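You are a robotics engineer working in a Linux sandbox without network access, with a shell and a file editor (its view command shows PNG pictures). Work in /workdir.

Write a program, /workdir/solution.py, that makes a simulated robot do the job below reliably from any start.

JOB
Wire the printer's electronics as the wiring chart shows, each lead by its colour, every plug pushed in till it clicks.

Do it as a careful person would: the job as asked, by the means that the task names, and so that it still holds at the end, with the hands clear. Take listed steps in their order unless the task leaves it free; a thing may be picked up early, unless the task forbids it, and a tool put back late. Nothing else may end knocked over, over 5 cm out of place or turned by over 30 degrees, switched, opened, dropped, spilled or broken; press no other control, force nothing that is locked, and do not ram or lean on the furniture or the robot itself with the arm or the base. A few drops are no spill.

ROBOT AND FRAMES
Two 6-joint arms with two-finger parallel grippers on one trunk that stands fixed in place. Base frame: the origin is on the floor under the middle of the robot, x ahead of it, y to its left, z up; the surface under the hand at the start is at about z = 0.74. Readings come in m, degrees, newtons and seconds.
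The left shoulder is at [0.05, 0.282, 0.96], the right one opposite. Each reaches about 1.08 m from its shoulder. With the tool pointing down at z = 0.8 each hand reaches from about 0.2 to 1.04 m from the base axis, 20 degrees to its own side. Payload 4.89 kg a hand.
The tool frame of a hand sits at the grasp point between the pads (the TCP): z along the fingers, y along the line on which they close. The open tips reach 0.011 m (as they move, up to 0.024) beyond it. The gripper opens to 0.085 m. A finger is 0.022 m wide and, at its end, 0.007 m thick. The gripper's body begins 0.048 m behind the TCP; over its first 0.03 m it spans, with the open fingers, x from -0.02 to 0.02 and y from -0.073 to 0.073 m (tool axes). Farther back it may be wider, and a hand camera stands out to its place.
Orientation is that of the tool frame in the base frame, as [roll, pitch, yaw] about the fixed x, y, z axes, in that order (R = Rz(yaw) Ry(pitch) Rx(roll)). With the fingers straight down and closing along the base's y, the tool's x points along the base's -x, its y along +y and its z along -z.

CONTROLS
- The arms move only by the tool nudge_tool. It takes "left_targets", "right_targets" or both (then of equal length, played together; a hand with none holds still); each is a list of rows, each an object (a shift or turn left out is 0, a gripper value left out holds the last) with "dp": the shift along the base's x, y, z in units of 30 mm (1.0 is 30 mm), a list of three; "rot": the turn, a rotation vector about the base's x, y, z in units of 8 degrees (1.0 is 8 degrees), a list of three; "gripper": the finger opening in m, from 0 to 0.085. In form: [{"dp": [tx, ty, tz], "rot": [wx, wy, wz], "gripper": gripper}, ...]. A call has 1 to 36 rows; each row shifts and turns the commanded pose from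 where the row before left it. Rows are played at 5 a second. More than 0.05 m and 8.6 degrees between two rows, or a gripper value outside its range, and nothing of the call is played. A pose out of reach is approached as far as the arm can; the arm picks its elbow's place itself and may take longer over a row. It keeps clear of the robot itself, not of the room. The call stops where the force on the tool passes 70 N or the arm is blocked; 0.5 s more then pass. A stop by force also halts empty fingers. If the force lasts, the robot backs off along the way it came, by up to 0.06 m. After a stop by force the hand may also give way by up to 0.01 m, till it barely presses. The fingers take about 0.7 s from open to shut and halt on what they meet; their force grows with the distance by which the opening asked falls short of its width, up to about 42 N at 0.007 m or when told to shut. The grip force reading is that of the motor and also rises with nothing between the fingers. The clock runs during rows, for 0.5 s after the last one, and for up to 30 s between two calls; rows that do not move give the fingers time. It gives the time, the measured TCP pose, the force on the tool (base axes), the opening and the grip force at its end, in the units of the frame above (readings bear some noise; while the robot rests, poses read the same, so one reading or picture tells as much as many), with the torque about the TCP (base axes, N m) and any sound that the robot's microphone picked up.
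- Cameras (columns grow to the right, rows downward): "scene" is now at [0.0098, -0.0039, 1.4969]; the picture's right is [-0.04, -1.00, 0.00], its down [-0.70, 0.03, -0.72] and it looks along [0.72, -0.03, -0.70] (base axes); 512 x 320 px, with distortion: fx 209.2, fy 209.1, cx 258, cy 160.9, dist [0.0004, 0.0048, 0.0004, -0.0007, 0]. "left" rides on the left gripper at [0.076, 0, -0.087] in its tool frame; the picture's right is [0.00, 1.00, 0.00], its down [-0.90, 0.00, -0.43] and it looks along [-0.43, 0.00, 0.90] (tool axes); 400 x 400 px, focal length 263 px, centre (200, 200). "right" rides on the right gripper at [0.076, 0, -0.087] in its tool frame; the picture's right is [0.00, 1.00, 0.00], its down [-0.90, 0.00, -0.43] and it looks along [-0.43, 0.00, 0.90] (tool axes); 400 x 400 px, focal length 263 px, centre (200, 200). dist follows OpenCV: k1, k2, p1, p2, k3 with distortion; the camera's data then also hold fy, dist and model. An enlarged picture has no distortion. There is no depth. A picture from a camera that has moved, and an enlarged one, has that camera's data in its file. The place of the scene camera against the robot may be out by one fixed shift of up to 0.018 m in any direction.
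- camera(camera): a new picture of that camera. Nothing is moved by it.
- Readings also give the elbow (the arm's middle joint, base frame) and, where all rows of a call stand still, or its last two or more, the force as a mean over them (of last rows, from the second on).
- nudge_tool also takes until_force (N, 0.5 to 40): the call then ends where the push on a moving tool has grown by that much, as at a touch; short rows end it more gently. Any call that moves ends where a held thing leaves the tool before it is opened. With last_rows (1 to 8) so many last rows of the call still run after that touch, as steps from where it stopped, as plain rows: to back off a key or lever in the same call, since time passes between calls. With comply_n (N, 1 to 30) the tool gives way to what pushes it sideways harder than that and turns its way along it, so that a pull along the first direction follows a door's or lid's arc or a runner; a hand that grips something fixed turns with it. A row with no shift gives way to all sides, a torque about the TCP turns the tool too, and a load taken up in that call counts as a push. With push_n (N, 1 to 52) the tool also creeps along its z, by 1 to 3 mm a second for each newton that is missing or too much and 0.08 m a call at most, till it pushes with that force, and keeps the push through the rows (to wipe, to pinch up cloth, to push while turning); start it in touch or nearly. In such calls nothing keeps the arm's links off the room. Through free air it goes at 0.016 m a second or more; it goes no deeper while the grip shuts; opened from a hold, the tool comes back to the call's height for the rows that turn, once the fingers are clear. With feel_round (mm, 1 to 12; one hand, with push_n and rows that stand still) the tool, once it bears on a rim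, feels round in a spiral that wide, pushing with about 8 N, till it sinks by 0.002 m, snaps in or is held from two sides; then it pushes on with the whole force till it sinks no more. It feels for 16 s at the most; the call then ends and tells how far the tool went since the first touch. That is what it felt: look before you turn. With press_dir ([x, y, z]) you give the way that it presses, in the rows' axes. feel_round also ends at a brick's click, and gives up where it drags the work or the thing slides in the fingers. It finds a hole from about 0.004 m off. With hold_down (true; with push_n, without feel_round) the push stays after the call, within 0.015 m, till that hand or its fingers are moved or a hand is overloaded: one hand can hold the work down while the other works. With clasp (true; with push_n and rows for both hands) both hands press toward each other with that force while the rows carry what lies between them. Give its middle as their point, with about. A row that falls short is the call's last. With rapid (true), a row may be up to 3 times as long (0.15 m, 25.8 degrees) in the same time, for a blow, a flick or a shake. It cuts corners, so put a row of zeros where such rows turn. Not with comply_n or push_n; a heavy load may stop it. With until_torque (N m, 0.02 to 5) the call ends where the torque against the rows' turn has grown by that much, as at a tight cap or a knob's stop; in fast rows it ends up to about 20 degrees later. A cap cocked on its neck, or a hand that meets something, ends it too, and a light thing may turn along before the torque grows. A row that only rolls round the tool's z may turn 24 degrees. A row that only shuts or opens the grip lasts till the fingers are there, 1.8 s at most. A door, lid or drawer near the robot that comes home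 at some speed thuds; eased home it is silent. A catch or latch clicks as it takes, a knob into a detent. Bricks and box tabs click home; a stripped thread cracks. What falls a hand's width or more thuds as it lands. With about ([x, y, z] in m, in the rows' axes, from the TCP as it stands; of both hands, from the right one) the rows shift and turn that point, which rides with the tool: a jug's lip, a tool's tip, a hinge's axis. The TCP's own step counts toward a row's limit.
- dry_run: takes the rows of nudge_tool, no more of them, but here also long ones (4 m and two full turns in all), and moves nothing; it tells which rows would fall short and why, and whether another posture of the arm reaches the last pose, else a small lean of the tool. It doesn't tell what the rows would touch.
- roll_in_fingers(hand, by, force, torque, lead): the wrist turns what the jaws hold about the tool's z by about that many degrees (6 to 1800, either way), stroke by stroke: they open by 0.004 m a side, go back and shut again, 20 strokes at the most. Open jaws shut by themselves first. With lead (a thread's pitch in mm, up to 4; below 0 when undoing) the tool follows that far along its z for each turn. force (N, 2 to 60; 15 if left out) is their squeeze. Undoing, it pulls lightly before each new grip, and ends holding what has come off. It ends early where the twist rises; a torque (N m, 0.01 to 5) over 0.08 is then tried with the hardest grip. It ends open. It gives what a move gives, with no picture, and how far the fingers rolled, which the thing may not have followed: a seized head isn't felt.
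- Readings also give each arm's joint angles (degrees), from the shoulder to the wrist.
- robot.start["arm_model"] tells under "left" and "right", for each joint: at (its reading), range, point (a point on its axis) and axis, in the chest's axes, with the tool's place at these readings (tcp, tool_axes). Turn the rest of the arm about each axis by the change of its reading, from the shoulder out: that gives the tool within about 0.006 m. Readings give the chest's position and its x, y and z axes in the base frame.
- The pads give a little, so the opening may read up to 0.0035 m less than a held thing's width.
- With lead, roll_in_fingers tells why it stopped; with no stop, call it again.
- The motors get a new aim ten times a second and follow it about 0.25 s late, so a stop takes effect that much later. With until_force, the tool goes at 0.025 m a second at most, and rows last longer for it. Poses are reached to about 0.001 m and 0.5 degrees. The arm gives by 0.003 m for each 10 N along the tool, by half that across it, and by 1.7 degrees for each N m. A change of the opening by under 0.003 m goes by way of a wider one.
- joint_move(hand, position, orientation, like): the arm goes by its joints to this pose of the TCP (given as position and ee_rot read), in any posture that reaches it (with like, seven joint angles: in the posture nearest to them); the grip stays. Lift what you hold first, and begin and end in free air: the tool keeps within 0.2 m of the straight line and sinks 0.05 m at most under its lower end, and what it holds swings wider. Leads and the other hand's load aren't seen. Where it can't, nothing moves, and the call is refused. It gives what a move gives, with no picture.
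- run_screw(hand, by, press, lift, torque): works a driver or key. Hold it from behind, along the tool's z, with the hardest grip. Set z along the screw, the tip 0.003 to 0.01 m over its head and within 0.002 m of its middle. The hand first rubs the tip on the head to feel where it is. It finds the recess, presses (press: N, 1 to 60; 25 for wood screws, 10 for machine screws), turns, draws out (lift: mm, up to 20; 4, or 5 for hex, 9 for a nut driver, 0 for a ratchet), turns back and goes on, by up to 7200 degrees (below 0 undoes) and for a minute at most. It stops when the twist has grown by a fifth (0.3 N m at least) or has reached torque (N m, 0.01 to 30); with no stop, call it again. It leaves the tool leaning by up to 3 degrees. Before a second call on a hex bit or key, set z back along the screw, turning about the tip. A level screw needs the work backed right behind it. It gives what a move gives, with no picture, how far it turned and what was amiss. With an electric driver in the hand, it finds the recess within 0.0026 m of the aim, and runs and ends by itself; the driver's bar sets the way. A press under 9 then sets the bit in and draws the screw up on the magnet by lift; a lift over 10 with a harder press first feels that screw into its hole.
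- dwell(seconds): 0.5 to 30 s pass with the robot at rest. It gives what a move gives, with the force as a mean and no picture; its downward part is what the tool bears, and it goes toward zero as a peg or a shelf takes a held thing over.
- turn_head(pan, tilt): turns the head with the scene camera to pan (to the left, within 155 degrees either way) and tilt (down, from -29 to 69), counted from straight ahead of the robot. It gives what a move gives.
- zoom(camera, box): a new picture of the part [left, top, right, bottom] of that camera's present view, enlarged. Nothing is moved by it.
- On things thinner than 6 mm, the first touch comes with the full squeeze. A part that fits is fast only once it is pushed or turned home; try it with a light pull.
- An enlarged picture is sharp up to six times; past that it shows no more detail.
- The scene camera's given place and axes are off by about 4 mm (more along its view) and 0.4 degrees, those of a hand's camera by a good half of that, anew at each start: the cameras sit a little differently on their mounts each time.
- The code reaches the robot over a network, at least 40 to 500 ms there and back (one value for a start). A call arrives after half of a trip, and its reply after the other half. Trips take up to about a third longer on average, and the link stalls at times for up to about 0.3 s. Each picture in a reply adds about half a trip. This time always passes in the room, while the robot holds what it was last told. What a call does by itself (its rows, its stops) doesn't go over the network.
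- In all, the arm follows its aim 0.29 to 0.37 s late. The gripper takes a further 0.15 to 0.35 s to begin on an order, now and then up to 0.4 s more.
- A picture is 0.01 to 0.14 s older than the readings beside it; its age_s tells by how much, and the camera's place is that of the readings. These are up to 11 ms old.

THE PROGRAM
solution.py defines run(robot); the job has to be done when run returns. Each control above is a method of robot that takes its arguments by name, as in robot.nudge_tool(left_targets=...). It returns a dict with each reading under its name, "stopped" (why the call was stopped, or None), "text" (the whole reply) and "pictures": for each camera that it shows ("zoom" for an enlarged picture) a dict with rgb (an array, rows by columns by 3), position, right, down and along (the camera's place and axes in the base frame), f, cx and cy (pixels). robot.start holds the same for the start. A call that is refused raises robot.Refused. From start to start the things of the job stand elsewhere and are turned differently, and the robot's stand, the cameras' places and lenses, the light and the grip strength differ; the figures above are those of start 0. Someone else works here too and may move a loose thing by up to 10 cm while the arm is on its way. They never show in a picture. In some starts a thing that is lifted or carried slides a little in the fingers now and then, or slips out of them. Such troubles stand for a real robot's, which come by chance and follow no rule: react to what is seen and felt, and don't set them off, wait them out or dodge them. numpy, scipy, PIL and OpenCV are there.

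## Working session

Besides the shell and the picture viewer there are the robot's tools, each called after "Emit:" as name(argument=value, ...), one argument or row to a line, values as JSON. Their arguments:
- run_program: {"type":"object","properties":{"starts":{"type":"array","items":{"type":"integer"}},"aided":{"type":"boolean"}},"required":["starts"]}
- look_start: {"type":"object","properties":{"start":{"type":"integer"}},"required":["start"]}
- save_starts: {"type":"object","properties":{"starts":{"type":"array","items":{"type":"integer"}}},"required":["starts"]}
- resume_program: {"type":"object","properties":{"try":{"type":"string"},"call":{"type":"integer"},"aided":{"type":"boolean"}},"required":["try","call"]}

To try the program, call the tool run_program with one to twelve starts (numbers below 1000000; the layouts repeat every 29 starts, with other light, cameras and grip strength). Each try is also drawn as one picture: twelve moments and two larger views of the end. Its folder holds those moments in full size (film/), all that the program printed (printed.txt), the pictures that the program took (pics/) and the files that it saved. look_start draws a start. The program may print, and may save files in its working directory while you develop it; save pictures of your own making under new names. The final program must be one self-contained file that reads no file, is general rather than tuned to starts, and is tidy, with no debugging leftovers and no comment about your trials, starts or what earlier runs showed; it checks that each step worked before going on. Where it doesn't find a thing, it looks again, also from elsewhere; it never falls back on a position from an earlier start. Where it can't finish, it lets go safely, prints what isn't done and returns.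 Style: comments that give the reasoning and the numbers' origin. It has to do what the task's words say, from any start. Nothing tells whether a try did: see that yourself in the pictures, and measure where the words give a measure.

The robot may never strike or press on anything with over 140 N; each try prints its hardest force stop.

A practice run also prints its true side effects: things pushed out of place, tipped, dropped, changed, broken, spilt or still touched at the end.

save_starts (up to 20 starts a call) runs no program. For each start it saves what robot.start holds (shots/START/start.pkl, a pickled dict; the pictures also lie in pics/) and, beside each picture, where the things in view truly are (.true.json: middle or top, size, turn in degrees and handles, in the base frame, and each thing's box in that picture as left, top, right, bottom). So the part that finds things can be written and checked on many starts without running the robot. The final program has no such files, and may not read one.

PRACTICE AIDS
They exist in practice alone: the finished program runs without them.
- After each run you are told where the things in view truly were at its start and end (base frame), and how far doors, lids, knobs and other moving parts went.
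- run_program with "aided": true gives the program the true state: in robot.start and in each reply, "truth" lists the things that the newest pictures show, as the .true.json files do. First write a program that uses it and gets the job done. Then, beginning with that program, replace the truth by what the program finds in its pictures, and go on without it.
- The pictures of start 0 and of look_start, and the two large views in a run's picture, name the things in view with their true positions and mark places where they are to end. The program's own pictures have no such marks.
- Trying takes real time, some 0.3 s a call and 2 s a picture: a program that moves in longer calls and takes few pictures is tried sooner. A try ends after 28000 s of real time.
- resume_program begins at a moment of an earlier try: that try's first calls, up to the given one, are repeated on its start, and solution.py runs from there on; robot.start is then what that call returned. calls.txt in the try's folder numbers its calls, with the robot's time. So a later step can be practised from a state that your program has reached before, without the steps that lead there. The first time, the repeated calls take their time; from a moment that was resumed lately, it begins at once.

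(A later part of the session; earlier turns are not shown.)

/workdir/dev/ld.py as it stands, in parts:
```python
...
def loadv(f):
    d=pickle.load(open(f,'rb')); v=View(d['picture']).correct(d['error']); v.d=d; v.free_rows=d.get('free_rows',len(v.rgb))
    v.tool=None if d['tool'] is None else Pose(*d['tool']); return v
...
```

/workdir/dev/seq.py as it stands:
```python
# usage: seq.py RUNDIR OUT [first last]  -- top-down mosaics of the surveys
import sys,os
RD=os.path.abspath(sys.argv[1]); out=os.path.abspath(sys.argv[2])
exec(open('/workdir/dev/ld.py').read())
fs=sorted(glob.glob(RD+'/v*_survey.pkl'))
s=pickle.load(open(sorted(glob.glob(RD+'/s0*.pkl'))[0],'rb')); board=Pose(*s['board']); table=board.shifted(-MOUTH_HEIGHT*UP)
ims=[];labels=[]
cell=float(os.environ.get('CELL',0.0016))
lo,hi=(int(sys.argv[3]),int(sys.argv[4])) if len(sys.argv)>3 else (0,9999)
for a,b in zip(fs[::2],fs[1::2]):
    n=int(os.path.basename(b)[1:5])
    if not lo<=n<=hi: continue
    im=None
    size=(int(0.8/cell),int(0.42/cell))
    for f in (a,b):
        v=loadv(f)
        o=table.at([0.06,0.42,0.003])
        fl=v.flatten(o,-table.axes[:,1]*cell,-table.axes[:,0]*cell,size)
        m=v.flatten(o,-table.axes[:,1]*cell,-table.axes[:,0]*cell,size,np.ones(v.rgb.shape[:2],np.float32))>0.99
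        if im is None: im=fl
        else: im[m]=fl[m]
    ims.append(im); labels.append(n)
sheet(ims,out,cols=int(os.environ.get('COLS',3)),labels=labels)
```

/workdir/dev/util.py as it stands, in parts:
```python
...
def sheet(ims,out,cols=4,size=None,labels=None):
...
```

```bash
cd /workdir; dev/show.sh runs/014_start1 runs/014_start2
```

```text
== runs/014_start1
#26 clear blue l20 c0.49  -> done
#41 insert green l20 c0.63 Y e0.0/1.0 p0.6 -> done
#60 insert green l20 c0.22 Y MOTOR e-0.6/1.0 p0.6 -> done
#74 insert red r30 c0.69 X MOTOR e-0.6/1.0 p0.7 -> done
#89 insert red l20 c0.22 X e-0.6/1.0 p1.1 -> done
#103 clear black r20 c1.12  -> done
#118 insert yellow r10 c1.35 EXT e-0.6/1.0 p0.8 -> done
#134 insert yellow r20 c1.49 EXTRUDER seen(8.1 -12.2 12.9 t48) -> moved
#139 insert yellow r20 c2.68 EXTRUDER seen(8.4 -12.4 12.9 t48) -> moved
#144 insert yellow r20 c3.96 EXTRUDER seen(7.7 -12. 12.9 t48) -> moved
#149 insert yellow r20 c5.11 EXTRUDER seen(7.8 -11.8 12.9 t48) -> moved
#154 insert blue r20 c0.93 Z MOTOR e-0.2/1.0 p0.3 -> done
#171 insert blue r20 c0.31 Z seen(-0.1 -0.8 -0.1 t89) e-0.2/1.0 p0.7 -> done
#185 insert black l20 c0.57 RELAY e-0.4/1.0 p2.9 -> done
#202 insert black l20 c0.36 HEAT seen(-1.2 0.4 -0.1 t88) held(-1.2 0.1 0.6 t88) e0.0/1.0 p2.9 -> done
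#219 insert yellow r20 c0.83 EXTRUDER seen(-3. 5.9 7.9 t62) seen(-3.3 -4.8 7.9 t62) seen(-4.2 3.9 7.9 t62) held(-5.3 0.1 6.4 t65) e-0.4/1.0 p0.7! felt [-0.0006 -0.0003 0.0037 | 0.2 -1.8 -3.3] False -> slid
#246 insert yellow r20 c0.07 EXTRUDER seen(-6.5 0.5 6.9 t73) -> missed
#255 insert yellow r20 c1.27 EXTRUDER seen(-5.6 0.2 6.9 t73) -> missed
#264 tow yellow r0 c1.74  -> moved
#269 tow yellow r0 c1.76  -> done
#279 insert yellow r20 c0.40 EXTRUDER seen(-3. 4.9 6.9 t65) seen(-2.6 -3.4 6.9 t65) seen(-3. 2.4 6.9 t65) held(-5.1 -0.1 6. t66) e4.8/0.1 held(-4.4 -0. 5.8 t66) e-2.4/0.84 p-1.8! felt [0.0018 0.0003 0.0054 | -0.2 -8.7 -0.2] False -> slid
#308 insert yellow r20 c0.08 EXTRUDER seen(-5.3 0.4 6.9 t73) -> missed
#317 insert yellow r20 c1.28 EXTRUDER seen(-5.8 0.6 5.9 t73) -> missed
#326 tow yellow r0 c1.82  -> done
#336 tow yellow r0 c1.81  -> moved
#341 tow yellow r0 c1.88  -> moved
#346 insert yellow r20 c1.91 EXTRUDER seen(-4. 5.4 6.9 t64) seen(-4.1 -3.9 6.9 t64) seen(-4.5 3.3 6.9 t64) held(-4.4 0.1 6.3 t64) e-0.2/1.0 p-1.1! felt [-0.0008 -0.0002 0.0050 | 0.0 -1.3 -0.7] False -> slid
#371 insert yellow r20 c0.08 EXTRUDER seen(2.9 -0.6 6.9 t73) seen(8.9 0.7 6.9 t73) seen(-7.2 -0.5 6.9 t73) -> missed
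#384 insert yellow r20 c1.28 EXTRUDER seen(-5.6 0.5 6.9 t73) -> missed
#393 tow yellow r0 c1.81  -> done
#403 insert yellow r20 c0.23 EXTRUDER seen(-6.3 2.2 6.9 t73) seen(-5.3 -0.2 6.9 t73) -> missed
#414 insert yellow r20 c1.43 EXTRUDER seen(-5.6 1.9 6.9 t73) seen(-5.5 -1.2 6.9 t73) -> missed
#425 tow yellow r0 c1.87  -> done
#435 insert yellow r20 c0.33 EXTRUDER seen(-5.5 1.9 5.9 t74) seen(-4.5 -0.5 5.9 t74) -> missed
#446 insert yellow r20 c1.53 EXTRUDER seen(-5.7 1.9 5.9 t74) seen(-4.4 -0.1 5.9 t74) -> missed
#457 tow yellow r0 c1.79  -> done
#467 insert yellow r20 c1.21 EXTRUDER seen(-4.6 -0.4 3.9 t90) -> on its side
#477 insert yellow r20 c0.31 EXTRUDER seen(0.2 0.5 1.9 t90) -> on its side
#487 tow yellow l0 c1.77  -> done
#497 insert yellow r20 c0.34 EXTRUDER seen(-1.1 -0.3 4.9 t77) -> on its side
#507 insert yellow r20 c0.34 EXTRUDER seen(-0.9 -1.1 3.9 t78) -> on its side
#517 insert yellow r20 c1.55 EXTRUDER seen(-1.9 0.2 4.9 t77) -> on its side
#527 insert yellow r20 c1.54 EXTRUDER seen(-1.9 0.1 3.9 t78) -> on its side
#537 tow yellow r0 c1.75  -> moved
#542 tow yellow r0 c1.77  -> done
#552 shift yellow l20 c1.58  seen(-1.4 -0.1 3.9 t78) -> on its side
#562 insert yellow r10 c0.40 EXTRUDER seen(-1.2 0. 3.9 t78) -> out of reach
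#567 insert yellow r10 c1.60 EXTRUDER seen(-1.2 0.2 3.9 t78) -> out of reach
#572 tow yellow r0 c1.73  -> moved
#577 tow yellow r0 c1.80  -> moved
 t 1434.6
== runs/014_start2
#95 clear blue r20 c0.42  seen(-5.2 9.9 -1.5 t90) -> blocked
#102 clear blue r20 c0.43  seen(-5.6 8.6 -1.5 t90) -> blocked
#109 clear blue l20 c1.03  seen(1.6 4.7 -1.5 t89) seen(2. 3.9 -1.5 t89) -> done
#126 insert green l20 c0.64 Y seen(1.3 4.2 -1.5 t90) seen(2.5 3.5 -1.5 t90) held(2.8 0.1 -1.2 t90) e-1.2/0.19 held(2. 0.1 -1.7 t90) e-1.4/0.35 -> slid
#146 clear red r20 c2.23  seen(-7.6 6.7 -1.5 t90) -> moved
#151 clear red r20 c3.44  seen(-7.1 7. -1.5 t90) -> moved
#156 tow red r0 c1.92  -> moved
#161 tow red r0 c2.01  -> moved
#166 clear black l20 c1.41  seen(3.5 4.2 -1.5 t90) seen(1.9 4.1 -1.5 t90) -> done
#183 insert black l20 c0.77 HEAT seen(0.9 5.2 -0.5 t86) -> moved
#188 insert black r20 c1.90 HEAT seen(-4.5 11.4 -0.5 t86) -> moved
#193 insert blue r20 c0.51 Z seen(-4.1 12.2 -0.5 t88) -> moved
#198 tow black l0 c1.91  -> done
#208 insert green l20 c0.54 Y seen(1.1 3.9 -0.5 t96) held(1.6 0.1 -0.2 t98) e4.0/0.91 p-12.7! felt [-0.0046 0.0024 -0.0020 | -0.6 -4.3 0.7] True -> done
#225 insert green l20 c0.20 Y MOTOR seen(1.1 2.4 -1.5 t90) seen(2.1 4.2 -1.5 t90) -> blocked
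#234 insert green l20 c1.40 Y MOTOR seen(2.1 2.6 -1.5 t90) seen(3. 3.9 -1.5 t90) held(3.3 0. -2.1 t96) e3.8/0.64 p6.1! felt [0.0140 0.0015 0.0002 | -0.4 -2.6 0.3] True -> done
#252 tow yellow l0 c1.89  -> done
#262 clear yellow l20 c1.43  seen(1.3 4.4 -1.5 t90) seen(2.1 3.6 -1.5 t90) -> done
#279 insert black l20 c1.08 HEAT seen(1.3 4.3 -0.5 t86) -> moved
#284 insert black l20 c2.28 HEAT seen(1. 4.6 -0.5 t86) -> moved
#289 insert yellow r20 c0.78 EXTRUDER seen(-5.5 11.1 -1.5 t88) -> moved
#294 insert blue r20 c0.72 Z seen(-5.8 7.4 -1.5 t90) -> moved
#299 insert yellow r20 c1.98 EXTRUDER seen(-5.6 10.7 -1.5 t88) -> moved
#304 insert yellow l20 c1.99 EXT seen(2.1 2.1 -1.5 t90) -> moved
#309 tow yellow r0 c1.78  -> done
#319 insert yellow r20 c1.14 EXT seen(-5.8 9.2 -1.5 t89) -> moved
#324 tow red r0 c1.87  -> moved
#329 tow red r0 c1.97  -> moved
#334 tow red r0 c1.99  -> moved
#339 tow red r0 c2.11  -> moved
#344 tow black l0 c1.92  -> done
#354 insert black l20 c0.93 HEAT seen(0.5 3.7 -0.5 t87) held(1.4 -0.7 -1.6 t90) e-1.2/0.13 held(0.5 -0.1 -1.9 t90) e-1.2/0.07 -> slid
#372 insert yellow r20 c2.30 EXT seen(-5.5 9.7 -1.5 t88) -> moved
#377 tow yellow l0 c1.92  -> moved
#382 tow yellow r0 c1.93  -> moved
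#387 tow yellow l0 c1.94  -> moved
#392 insert blue l30 c1.24 Z MOTOR seen(0.9 6. -0.5 t87) -> moved
#397 insert blue l20 c1.31 Z MOTOR seen(2.9 2.9 -1.5 t90) seen(3.3 4.1 -1.5 t90) held(2.3 -0.4 -1.8 t94) e4.8/0.6 p-15.1! felt [-0.0151 -0.0120 -0.0035 | 0.6 -1.6 -2.3] False -> slid
#425 insert blue r20 c0.53 Z MOTOR seen(-3.8 11.5 -1.5 t89) -> moved
#430 insert black l20 c0.79 HEAT seen(0.5 4.3 0.5 t82) seen(0.2 3.6 0.5 t82) held(0.4 0.1 0.3 t84) e-1.2/0.41 held(-0.3 0.5 -0.3 t84) e-1.0/0.44 -> slid
#450 insert black l20 c0.78 HEAT seen(0.4 3.9 0.5 t80) seen(0.2 2.8 0.5 t80) held(0.3 0.1 0.1 t81) e-0.8/0.86 p-0.1 -> done
#473 insert black l20 c0.32 RELAY seen(0.3 3.3 -1.5 t90) -> moved
#478 insert black l20 c1.52 RELAY seen(0.4 3.4 -1.5 t90) -> moved
#483 insert blue r20 c0.79 Z MOTOR seen(-5.7 8.7 -1.5 t88) -> moved
#488 tow black l0 c2.31  -> moved
#493 tow black l0 c2.39  -> moved
#498 tow black l0 c2.42  -> moved
#503 tow black l0 c2.42  -> moved
#508 tow red r0 c2.31  -> moved
#513 tow red r0 c2.38  -> blocked
 t 1086.8
```

```bash
cd /workdir; grep -E "spot_board|fit_board|^chart" runs/014_start2/log.txt | cut -c1-330; echo; for s in 1 14 19 17 4 6 8; do grep -E "spot_board|fit_board|^chart" runs/014_start$s/log.txt | cut -c1-140 | sed "s/{'red': ('X.*}/ok/" | tail -2; done
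```

```text
spot_board (0.6153492331504822, [0.8520 0.0120 0.7840 | 0.0 0.0 0.0])
fit_board [0.8349 0.0116 0.7840 | -0.4 0.0 0.0] {'scene': 8, 'left': 0, 'right': 0} rms 0.050996480879683094 max 0.10624984467093496 {'scene': array([-0.  ,  5.57,  6.9 , -0.22, -0.08,  0.07]), 'left': array([-0., -0.,  0., -0., -0., -0.]), 'right': array([-0., -0., -0.,  0.,  0.,  0.])}
fit_board [0.8251 0.0221 0.7851 | 3.0 0.0 0.0] {'scene': 8, 'left': 3, 'right': 4} rms 5.522266159601934 max 22.979971623835237 {'scene': array([14.68,  7.99, -2.59, -0.25, -0.93, -2.32]), 'left': array([-8.41, -5.75, -2.54, -1.62,  0.47, -0.03]), 'right': array([ 10.58,  23.66, -42.36,   1.91,   0.39,   1.5 ])}
fit_board [0.8248 0.0294 0.7842 | -0.2 0.0 0.0] {'scene': 8, 'left': 4, 'right': 1} rms 0.14258803826994446 max 0.4734707959254803 {'scene': array([-11.23,  12.27,  -0.47,  -0.33,  -0.33,  -0.15]), 'left': array([-2.52, -1.24,  2.74,  0.08,  0.39,  0.09]), 'right': array([24.73, 13.7 , -2.08, -0.33,  0.39,  0.08])}
spot_board (0.6533049941062927, [0.8240 0.0280 0.7840 | 0.0 0.0 0.0])
fit_board [0.8341 0.0115 0.7840 | -0.5 0.0 0.0] {'scene': 8, 'left': 0, 'right': 0} rms 0.10464974819268663 max 0.19892976641674787 {'scene': array([-0.  ,  7.16,  6.38, -0.22, -0.02,  0.02]), 'left': array([-0.,  0.,  0., -0.,  0., -0.]), 'right': array([-0.,  0.,  0., -0., -0.,  0.])}
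fit_board [0.8371 0.0224 0.7978 | 0.4 0.0 0.0] {'scene': 8, 'left': 3, 'right': 7} rms 8.90697575384125 max 33.40804124224397 {'scene': array([-2.98, -0.67, -1.06,  0.02, -0.42, -0.56]), 'left': array([-15.91,  18.66, -16.04,  -0.04,   4.17,   0.11]), 'right': array([-39.44,  16.77,  -9.22,  -1.23,   8.54,   3.56])}
fit_board [0.8249 0.0296 0.7841 | -0.1 0.0 0.0] {'scene': 8, 'left': 3, 'right': 3} rms 0.18228331553742252 max 0.5996942779541004 {'scene': array([-11.7 ,  11.23,  -0.25,  -0.32,  -0.35,  -0.24]), 'left': array([-1.78, -1.09,  1.96,  0.1 ,  0.32,  0.  ]), 'right': array([ 1.16, -0.2 , -2.53,  0.07, -0.05, -0.13])}
spot_board (0.6506885290145874, [0.8240 0.0240 0.7840 | 0.0 0.0 0.0])
fit_board [0.8335 0.0131 0.7840 | -0.6 0.0 0.0] {'scene': 8, 'left': 0, 'right': 0} rms 0.06258828093219326 max 0.13979840869823 {'scene': array([-0.  ,  7.6 ,  6.76, -0.21, -0.06,  0.07]), 'left': array([-0., -0., -0., -0.,  0.,  0.]), 'right': array([-0., -0., -0.,  0.,  0.,  0.])}
fit_board [0.8293 0.0275 0.7874 | 3.6 0.0 0.0] {'scene': 8, 'left': 5, 'right': 10} rms 10.100762279082744 max 38.69123762397008 {'scene': array([14.56, 15.53, -5.22, -0.36, -1.72, -2.7 ]), 'left': array([-7.93, -2.82,  3.12, -0.99,  1.6 , -1.49]), 'right': array([-49.93,  -5.52,  -1.46,  -3.56,  12.21,   2.32])}
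fit_board [0.8250 0.0297 0.7842 | -0.1 0.0 0.0] {'scene': 8, 'left': 9, 'right': 4} rms 0.19879756766025652 max 0.5207415745718336 {'scene': array([-11.92,   8.54,   3.11,  -0.32,  -0.42,  -0.22]), 'left': array([-1.68, -1.8 ,  3.84, -0.03,  0.21, -0.03]), 'right': array([ 0.82, -0.02, -3.07,  0.05,  0.07, -0.03])}
spot_board (0.6452008485794067, [0.8320 0.0320 0.7840 | 0.0 0.0 0.0])
fit_board [0.8331 0.0117 0.7840 | -0.5 0.0 0.0] {'scene': 7, 'left': 0, 'right': 0} rms 0.06386604535452703 max 0.1405957081817274 {'scene': array([-0.  ,  6.79,  6.06, -0.25, -0.05,  0.06]), 'left': array([ 0.,  0.,  0., -0., -0.,  0.]), 'right': array([-0.,  0.,  0.,  0.,  0.,  0.])}
fit_board [0.8311 0.0267 0.7882 | 3.9 0.0 0.0] {'scene': 7, 'left': 5, 'right': 7} rms 10.093278840133824 max 32.51765847742545 {'scene': array([19.44, -3.75,  3.95,  0.03, -1.85, -2.85]), 'left': array([-13.94,  -4.11,   0.46,  -1.44,   3.2 ,  -2.54]), 'right': array([-38.84,   0.64,  -6.72,  -2.77,   9.83,   2.01])}
fit_board [0.8311 0.0280 0.7855 | 4.3 0.0 0.0] {'scene': 7, 'left': 11, 'right': 5} rms 2.7966605724832894 max 8.604903318014948 {'scene': array([21.02, -3.5 ,  5.92,  0.01, -2.  , -3.13]), 'left': array([-14.3 ,  -4.62,   2.33,  -0.92,   3.52,  -3.07]), 'right': array([-40.24,  -6.43,  -2.06,  -3.69,  10.42,   1.85])}
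chart {'red': ('X', 'X MOTOR'), 'green': ('Y', 'Y MOTOR'), 'blue': ('Z', 'Z MOTOR'), 'yellow': ('EXT', 'EXTRUDER'), 'black': ('HEAT', 'RELAY')} [0.0785 0.0793 0.0557 0.0354 0.0417]

fit_board [0.8746 -0.0204 0.7841 | -0.0 0.0 0.0] {'scene': 8, 'left': 12, 'right': 15} rms 0.3817550932697838 max 1.175983215883453 {'scene'
chart {'red': ('X', 'X MOTOR'), 'green': ('Y', 'Y MOTOR'), 'blue': ('Z', 'Z MOTOR'), 'yellow': ('EXT', 'EXTRUDER'), 'black': ('HEAT', 'RELAY
fit_board [0.8250 0.0802 0.7843 | 0.1 0.0 0.0] {'scene': 8, 'left': 12, 'right': 15} rms 0.36657368581758065 max 1.5185466906747511 {'scene'
chart {'red': ('X', 'X MOTOR'), 'green': ('Y', 'Y MOTOR'), 'blue': ('Z', 'Z MOTOR'), 'yellow': ('EXT', 'EXTRUDER'), 'black': ('HEAT', 'RELAY
fit_board [0.8748 0.0799 0.7842 | 0.0 0.0 0.0] {'scene': 8, 'left': 11, 'right': 16} rms 0.5407484485214157 max 2.091856864579974 {'scene': 
chart {'red': ('X', 'X MOTOR'), 'green': ('Y', 'Y MOTOR'), 'blue': ('Z', 'Z MOTOR'), 'yellow': ('EXT', 'EXTRUDER'), 'black': ('HEAT', 'RELAY
fit_board [0.7750 0.0796 0.7836 | -0.1 0.0 0.0] {'scene': 7, 'left': 12, 'right': 16} rms 0.44043892356993614 max 1.6968735158915629 {'scene
chart {'red': ('X', 'X MOTOR'), 'green': ('Y', 'Y MOTOR'), 'blue': ('Z', 'Z MOTOR'), 'yellow': ('EXT', 'EXTRUDER'), 'black': ('HEAT', 'RELAY
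fit_board [0.8744 0.0295 0.7834 | 0.1 0.0 0.0] {'scene': 8, 'left': 12, 'right': 16} rms 0.4631501963606285 max 1.7062709463169534 {'scene':
chart {'red': ('X', 'X MOTOR'), 'green': ('Y', 'Y MOTOR'), 'blue': ('Z', 'Z MOTOR'), 'yellow': ('EXT', 'EXTRUDER'), 'black': ('HEAT', 'RELAY
fit_board [0.7747 0.0299 0.7838 | -0.1 0.0 0.0] {'scene': 7, 'left': 12, 'right': 13} rms 0.28892562978460884 max 0.7452285958117044 {'scene
chart {'red': ('X', 'X MOTOR'), 'green': ('Y', 'Y MOTOR'), 'blue': ('Z', 'Z MOTOR'), 'yellow': ('EXT', 'EXTRUDER'), 'black': ('HEAT', 'RELAY
fit_board [0.8750 0.0802 0.7838 | -0.0 0.0 0.0] {'scene': 7, 'left': 12, 'right': 14} rms 0.2998246495769798 max 1.1545119271300675 {'scene'
chart {'red': ('X', 'X MOTOR'), 'green': ('Y', 'Y MOTOR'), 'blue': ('Z', 'Z MOTOR'), 'yellow': ('EXT', 'EXTRUDER'), 'black': ('HEAT', 'RELAY
```

```bash
cd /workdir; python3 - <<'E'
exec(open('/workdir/dev/ld.py').read())
fs=sorted(glob.glob('/workdir/runs/014_start2/v*_cal.pkl'))
fs=fs[:10]+fs[-10:]
sheet([loadv(f).rgb for f in fs],'/tmp/w/a.png',cols=5,size=360,labels=[f[-13:] for f in fs])
E
```

```text
(no output)
```

View /tmp/w/a.png

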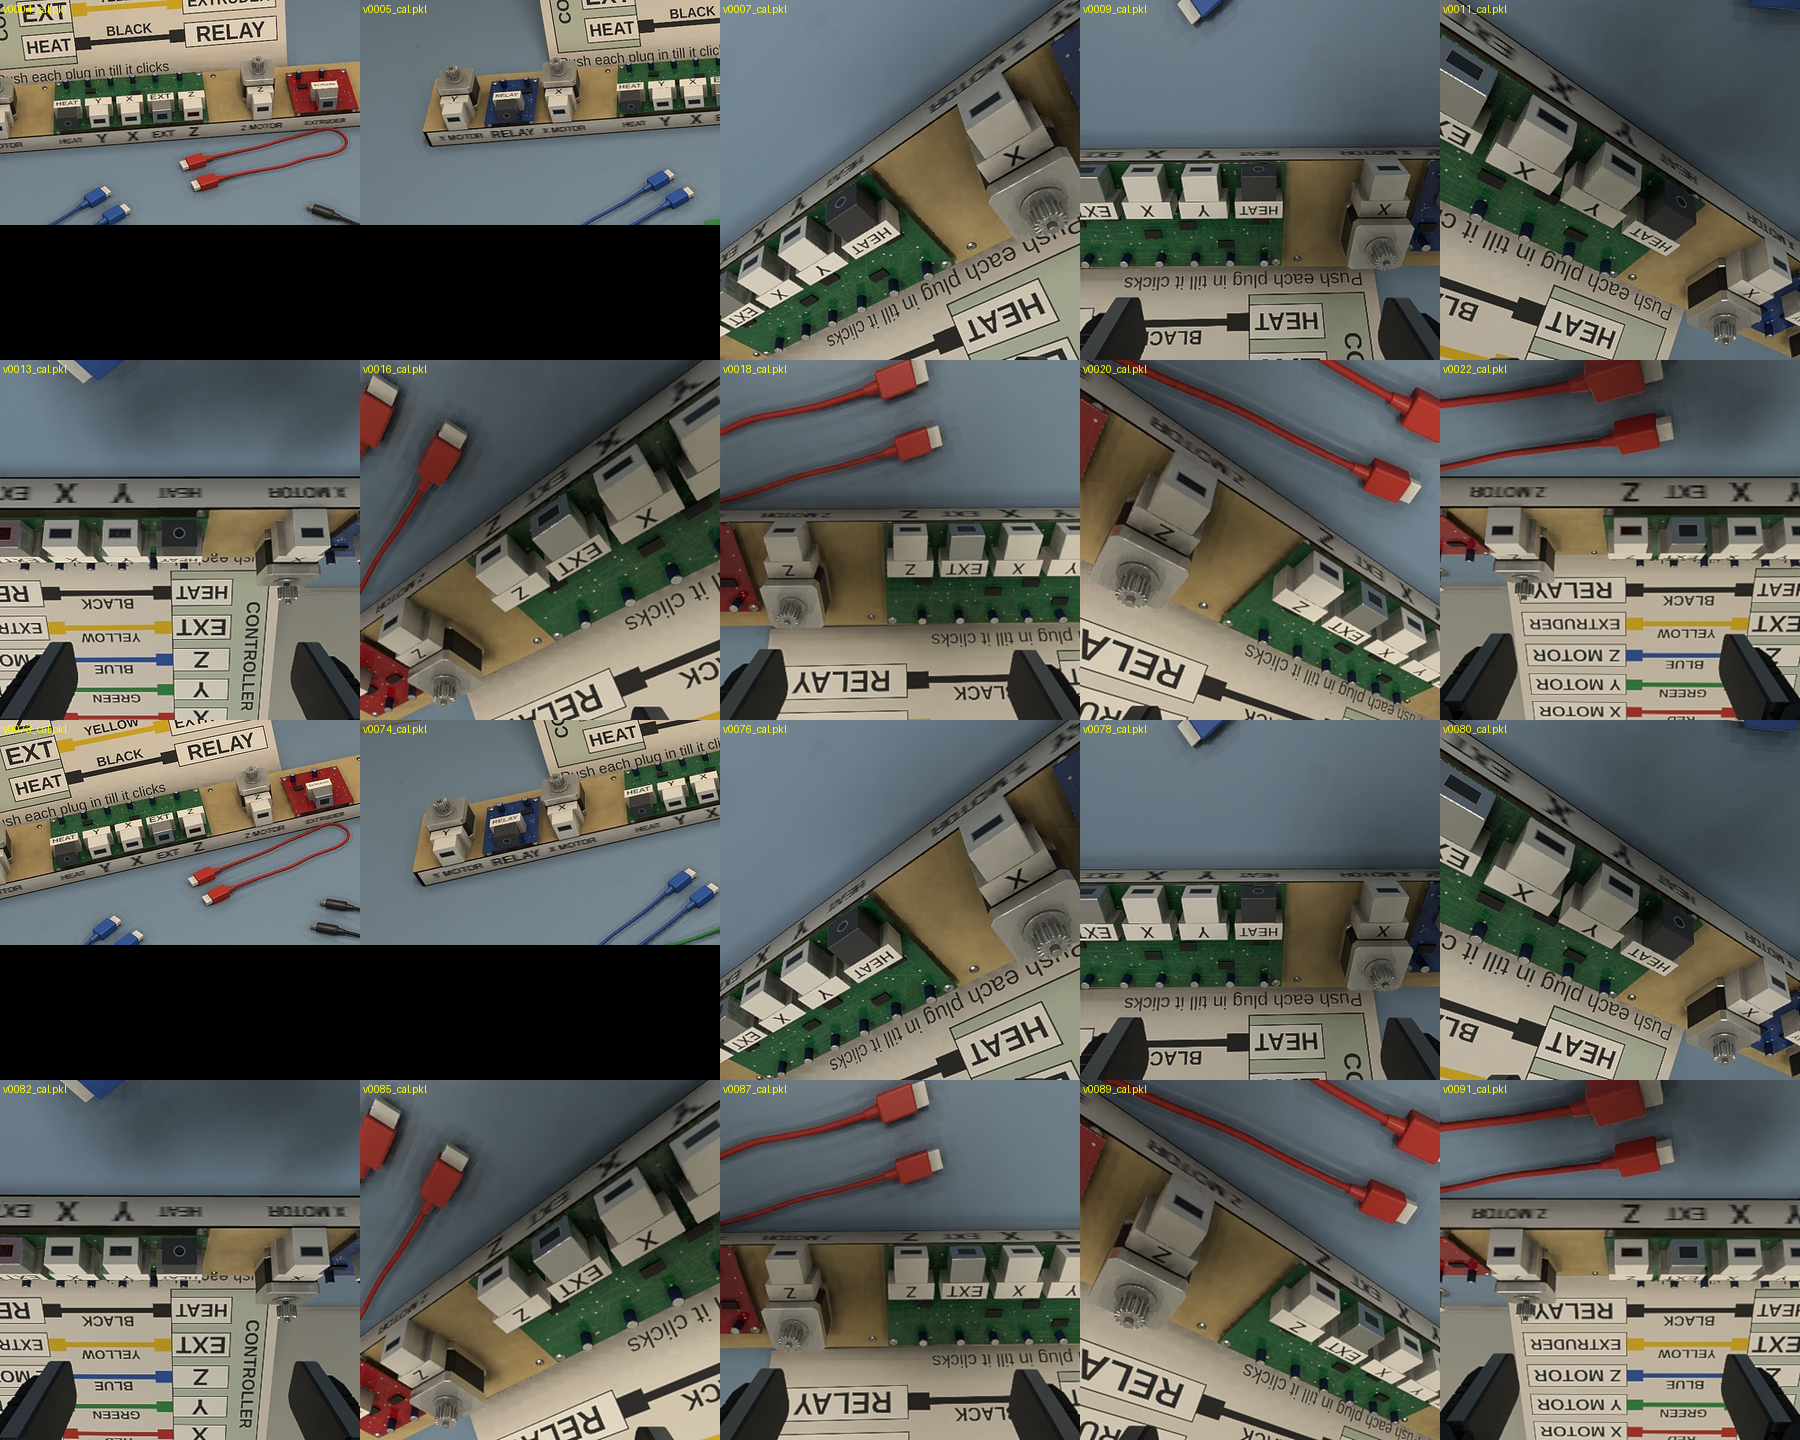

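```bash
cd /workdir; python3 - <<'E'
exec(open('/workdir/dev/ld.py').read())
R='/workdir/runs/014_start1/'
fs=sorted(glob.glob(R+'v*_pre.pkl'))
pick=[f for f in fs if int(f[-12:-8]) in (120,136,221,223,248,281,310,469,479,499,564)]
ims=[loadv(f).rgb for f in pick]; labels=[f[-13:] for f in pick]
sheet(ims,'/tmp/w/a.png',cols=4,size=360,labels=labels)
E
CELL=0.0016 COLS=4 python3 dev/seq.py runs/014_start1 /tmp/w/b.png 100 280
```

```text
(no output)
```

View /tmp/w/a.png

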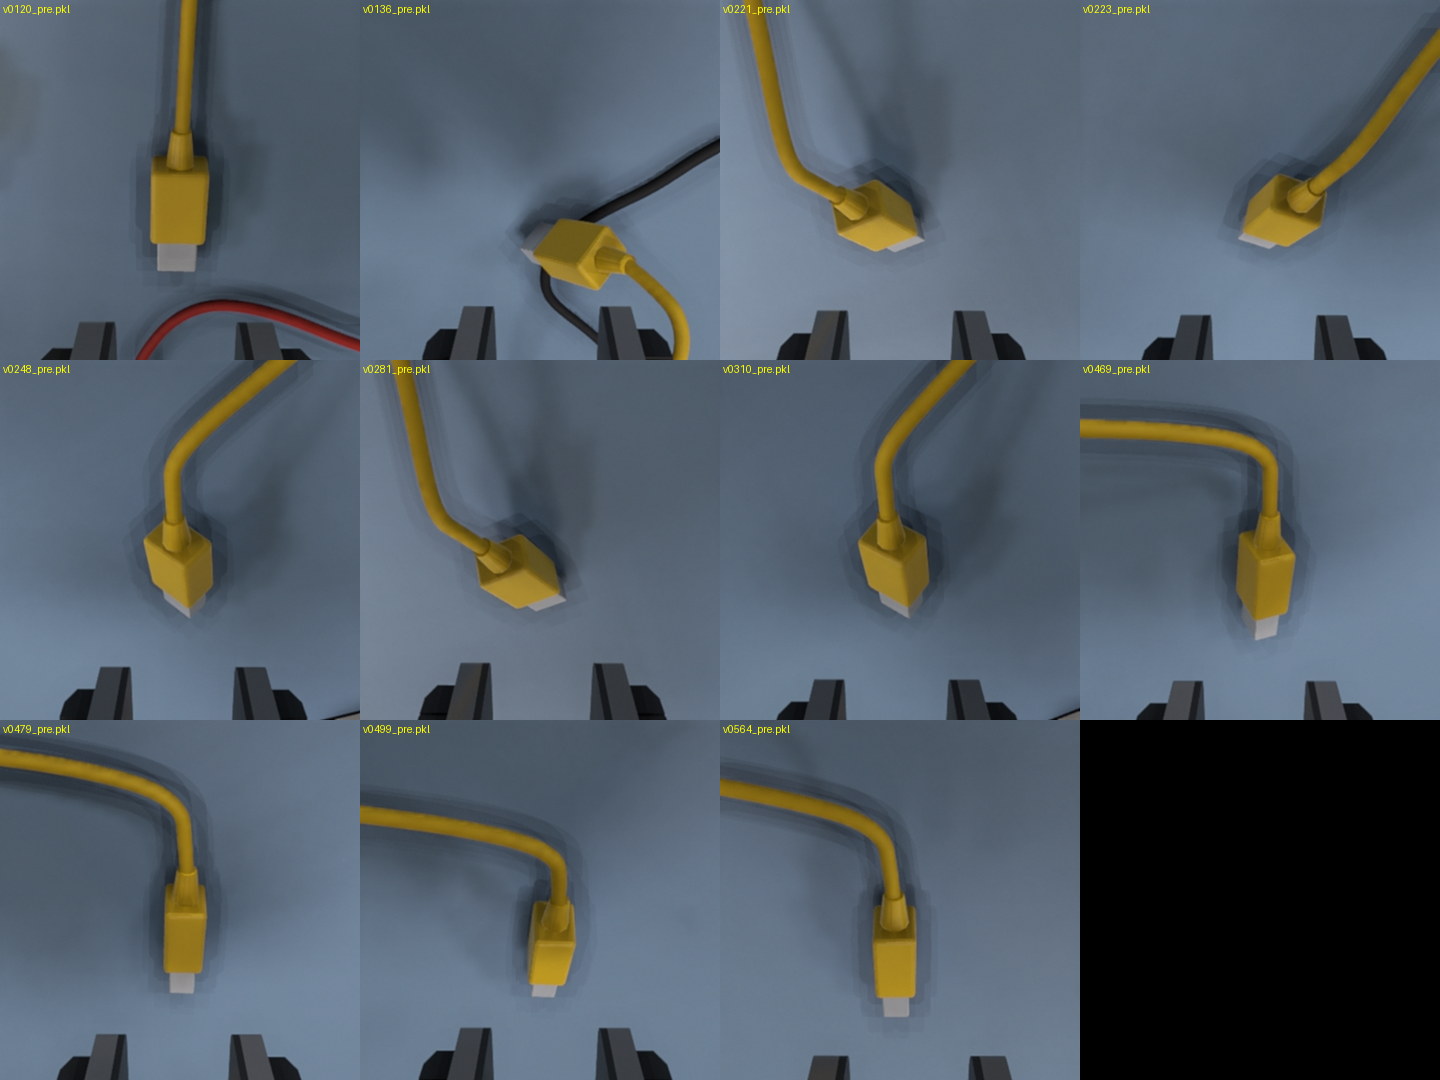

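View /tmp/w/b.png

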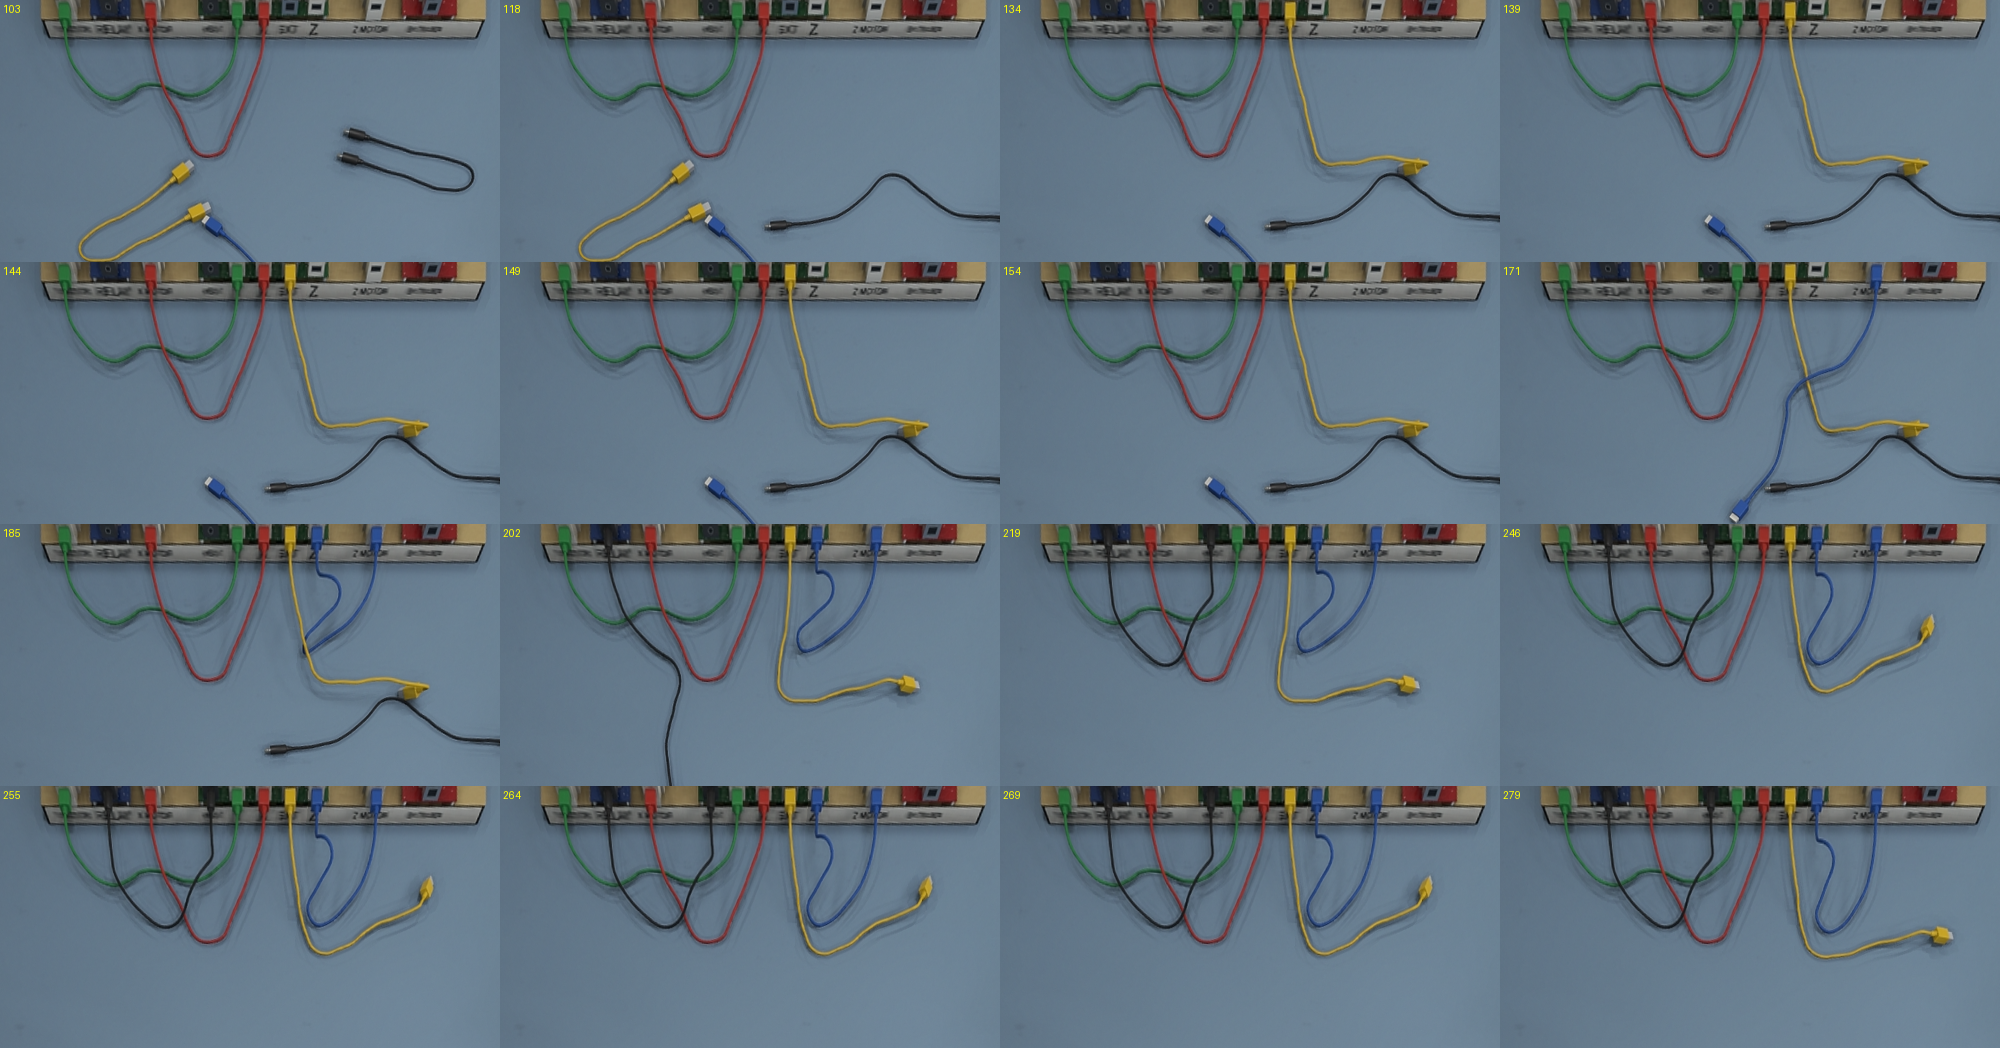

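```bash
cd /workdir; dev/show.sh runs/014_start17 runs/014_start8 runs/014_start6 runs/014_start14 runs/014_start19 runs/014_start4 | sed 's/ e-\?0\.[0-9]\/1\.0//; s/ -> done//' | cut -c1-230
```

```text
== runs/014_start17
#26 clear green l20 c0.45 
#41 clear blue l20 c0.64 
#56 tow red r20 c2.26 
#66 insert red l20 c0.71 X MOTOR held(-0.2 0.5 -0.2 t93) e-0.8/0.68 p-0.5
#86 insert red l20 c0.21 X seen(-1.1 -0.2 1.4 t94) held(-1.1 -0.3 0.9 t93) e-0.8/0.39 held(-1.8 0. 1.3 t93) e-1.2/0.05 -> slid
#102 insert red l20 c0.09 X seen(0.5 -0.2 2.4 t89) -> on its side
#112 insert red r20 c0.69 X seen(0.8 -0.3 2.4 t89) -> on its side
#122 insert red r20 c0.74 X seen(-0.6 0.6 1.4 t93) held(-1. -0.2 1.4 t93) e-1.0/0.28 held(-1.8 -0.1 1. t93) e-1.0/0.15 -> slid
#138 insert yellow l0 c1.06 EXT p-0.3
#154 insert yellow l20 c0.22 EXTRUDER p0.5
#168 insert blue l20 c0.69 Z MOTOR held(0.2 -0.1 -1.5 t92) e-1.4/0.04 held(0.1 0.1 -1.4 t92) e-1.6/0.03 -> slid
#185 insert black r20 c1.47 HEAT held(0. -0.5 -1.1 t93) e-1.6/0.13 held(-0.2 -0.1 -1.9 t93) e-2.0/0.14 -> slid
#203 insert black l20 c0.66 HEAT seen(-0.3 0.6 0.4 t88) p0.5
#221 insert black l20 c0.36 RELAY p0.2
#235 insert green l20 c0.57 Y MOTOR p-0.8
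#252 insert green l20 c0.34 Y seen(0.2 0.1 0.4 t88) held(0.2 0. 0.3 t92) p-0.7
#269 insert blue l20 c0.43 Z MOTOR seen(-0. 0.1 0.4 t89) held(0.5 0.4 -0. t92) p-0.
#285 insert blue r20 c0.33 Z p-0.3
#299 tow red l0 c2.56 
#309 insert red l20 c0.09 X -> caught
#323 tow red l0 c1.92  -> moved
#328 tow red l0 c2.00  -> moved
#333 tow red l0 c2.02 
#343 insert red l20 c0.09 X seen(-2.2 0.7 3.4 t90) -> missed
#352 insert red r20 c0.70 X seen(-2.6 -0.3 3.4 t90) held(-2.1 -0.4 1.4 t89) e-1.0/0.36 held(-2.7 0. 1.8 t89) e-1.2/0.13 -> slid
#369 insert red l20 c0.07 X seen(-2.7 0.4 3.4 t90) -> missed
#378 insert red r20 c0.67 X seen(-2.8 0.4 3.4 t90) -> missed
#387 tow red l0 c1.75 
#397 insert red l20 c0.14 X seen(-0.8 0.3 1.4 t90) p0.5
 t 1019.1
== runs/014_start8
#26 clear red r20 c0.45 
#41 tow blue l0 c2.34 
#51 insert blue l20 c2.57 Z MOTOR held(0.2 -0.5 0.2 t92) p-0.2
#67 insert blue r20 c1.39 Z seen(0.4 0.3 1.2 t85) held(-17.5 -0.1 1.8 t86) e-2.2/0.44 held(-17. -0.3 1.5 t85) e-2.0/0.57 p3.8! felt [0.0038 -0.0115 0.0056 | 0.7 -0.4 -0.4] False -> slid
#90 insert blue r20 c0.06 Z seen(-0.8 -0.6 5.2 t63) held(-0.8 0.3 5.6 t63) p-4.8! felt [-0.0024 -0.0011 0.0057 | 1.6 -9.0 0.4] False -> slid
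#110 tow blue l0 c2.10 
#120 insert blue r20 c0.12 Z p-0.3
#134 clear yellow l20 c0.56 
#149 insert green l20 c0.59 Y seen(1.5 -0.9 0.2 t90) p-1.2
#165 insert green l20 c0.24 Y MOTOR p-0.1
#182 insert black l20 c0.52 HEAT p1.7
#202 insert black l20 c0.25 RELAY p0.4
#218 insert red l20 c0.56 X MOTOR seen(-0.4 -0.1 0.2 t88) p0.4
#234 insert red l20 c0.30 X p-0.6
#248 insert yellow l20 c0.57 EXT held(0.4 -0.2 -0.4 t92) e-0.8/0.42 held(0.4 0.4 -0.8 t92) p-0.5
#270 insert yellow r20 c0.37 EXTRUDER seen(-2. -0.4 2.2 t99) held(-1.8 -0.2 1.5 t102) e-1.2/0.03 held(-2.5 -0.2 1.9 t102) e-1.6/0.01 -> slid
#286 insert yellow r20 c0.18 EXTRUDER seen(-2.8 -0.8 3.2 t90) -> missed
#295 insert yellow l30 c1.03 EXTRUDER seen(-3.3 -1. 3.2 t90) -> missed
#304 tow yellow l0 c1.77 
#314 insert yellow r20 c0.26 EXTRUDER seen(-1.4 -0.7 2.2 t90) held(-1.2 0.7 1. t90) e-0.8/0.82 p1.9
 t 820.9
== runs/014_start6
#26 tow red r10 c2.33 
#36 clear red l20 c0.43 
#51 insert blue r10 c0.86 Z held(0.1 -0.3 -0.7 t94) p0.2
#67 insert blue r20 c0.25 Z MOTOR p0.1
#81 clear green l20 c2.13 
#97 tow yellow l0 c1.88  -> moved
#102 tow yellow l0 c2.04 
#112 insert yellow r20 c1.01 EXTRUDER p-0.1
#129 insert yellow r20 c0.19 EXT p0.3
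#143 insert red l20 c0.72 X seen(-0.4 -0.1 1.2 t87) held(-0.2 -0.1 0.9 t86) p0.8
#159 insert red l20 c0.35 X MOTOR p-1.
#174 insert green l20 c0.49 Y seen(-0.2 -0. 1.2 t83) held(-0.1 -0.3 1.3 t85) e1.2/0.01 held(-0. -0.5 1.6 t85) e1.2/0.01 -> slid
#191 insert green l20 c0.39 Y seen(-0.6 -0.1 2.2 t82) held(-0.8 -0.1 2. t82) e1.2/0.0 held(-0.6 -0.5 1.9 t82) e1.6/0.0 -> slid
#209 insert green l20 c0.53 Y MOTOR p-0.2
#224 insert green l20 c0.31 Y seen(-0.6 0.2 1.2 t83) held(-0.7 0.6 0.8 t84) e1.0/0.29 held(-0.7 -0.2 1.9 t84) e1.2/0.03 -> slid
#240 insert green l20 c0.16 Y seen(-1. 0.5 2.2 t81) p0.5
#258 insert black l20 c0.52 RELAY p0.1
#275 tow black l0 c1.70 
#285 insert black l20 c0.36 HEAT p0.8
 t 852.5
== runs/014_start14
#26 clear blue l20 c1.25  -> blocked
#33 tow blue l0 c2.11 
#43 clear blue l20 c0.44 
#58 clear green l20 c0.88 
#73 insert red l20 c0.88 X held(0.4 0. -1. t90) p-0.3
#93 insert red l20 c0.19 X MOTOR p-0.3
#108 clear black r20 c1.43 
#123 insert yellow l30 c1.67 EXTRUDER p-1.
#141 insert yellow r20 c0.17 EXT p-0.7
#155 insert green l20 c0.63 Y MOTOR seen(-0.3 -0.6 0.7 t86) held(0.3 0.5 0.5 t87) p0.4
#176 insert green l20 c0.21 Y seen(-0.2 -0.3 0.7 t94) held(-0.8 0.2 0.2 t93) p0.6
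#194 insert blue l20 c0.57 Z MOTOR seen(0.5 -0.4 -0.3 t88) held(0.5 0.2 0.4 t88) p-1.2
#213 insert blue r20 c0.24 Z p-0.6
#227 insert black l20 c0.60 RELAY p-0.2
#242 tow black l0 c1.71 
#252 tow black l0 c1.72 
#262 insert black l20 c0.35 HEAT seen(0. -0.4 -0.3 t88) held(0.5 -0. -0.1 t88) e0.8/0.95 p0.
 t 766.3
== runs/014_start19
#26 tow blue l0 c2.02 
#36 clear blue l20 c0.46 
#51 tow yellow l0 c1.81 
#61 clear yellow l20 c0.59 
#76 clear green r20 c1.84 
#91 insert red r20 c1.51 X p1.5
#108 insert red l20 c0.38 X MOTOR p0.8
#123 insert green l20 c0.82 Y MOTOR seen(-0.9 0. 0.8 t87) held(-0.6 0.1 0.4 t88) p1.3
#140 tow green l0 c2.02 
#150 insert green l20 c0.20 Y p0.2
#167 insert black l20 c0.90 RELAY held(-1.4 -0.3 -1.1 t92) e-1.4/0.23 held(-1.1 -0.4 -1.4 t92) e-1.6/0.13 -> slid
#184 insert yellow l20 c0.71 EXT seen(-0.5 0. 0.8 t86) held(-1. -0.2 0.2 t86) p0.5
#204 insert yellow r20 c0.34 EXTRUDER p0.4
#220 insert blue r20 c0.56 Z p0.
#236 insert blue r20 c0.36 Z MOTOR seen(-0.1 0.6 0.8 t87) p0.9
#250 insert black l20 c0.44 RELAY p1.2
#267 insert black l20 c0.36 HEAT p1.7
 t 710.8
== runs/014_start4
#26 tow blue l0 c2.38 
#36 clear blue l20 c0.44  seen(0.7 1. 0.6 t89)
#51 clear yellow l20 c0.62 
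#66 clear green r10 c1.41 
#81 insert red r20 c2.04 X held(0.3 -0.2 -0.3 t93) p0.2
#97 insert red l20 c0.31 X MOTOR e-0.8/0.81 p1.
#114 insert black l20 c1.33 RELAY p3.
#130 insert black l20 c0.32 HEAT p2.1
#144 insert yellow r10 c0.71 EXT seen(-0.5 0.2 1.6 t87) held(-0.7 0.5 1.2 t87) p0.9
#162 insert yellow r20 c0.25 EXTRUDER p0.4
#177 insert green l20 c0.50 Y MOTOR seen(1.4 0.4 0.6 t90) held(1.4 -0. -0. t95) p-0.2
#193 insert green l20 c0.31 Y seen(-0.7 0.4 0.6 t88) p1.
#210 insert blue r20 c0.54 Z MOTOR held(1. 0.6 1. t90) p0.1
#225 insert blue r20 c0.29 Z seen(0.4 0.7 1.6 t87) held(-0.3 -0.1 0.8 t87) p0.5
 t 671.6
```

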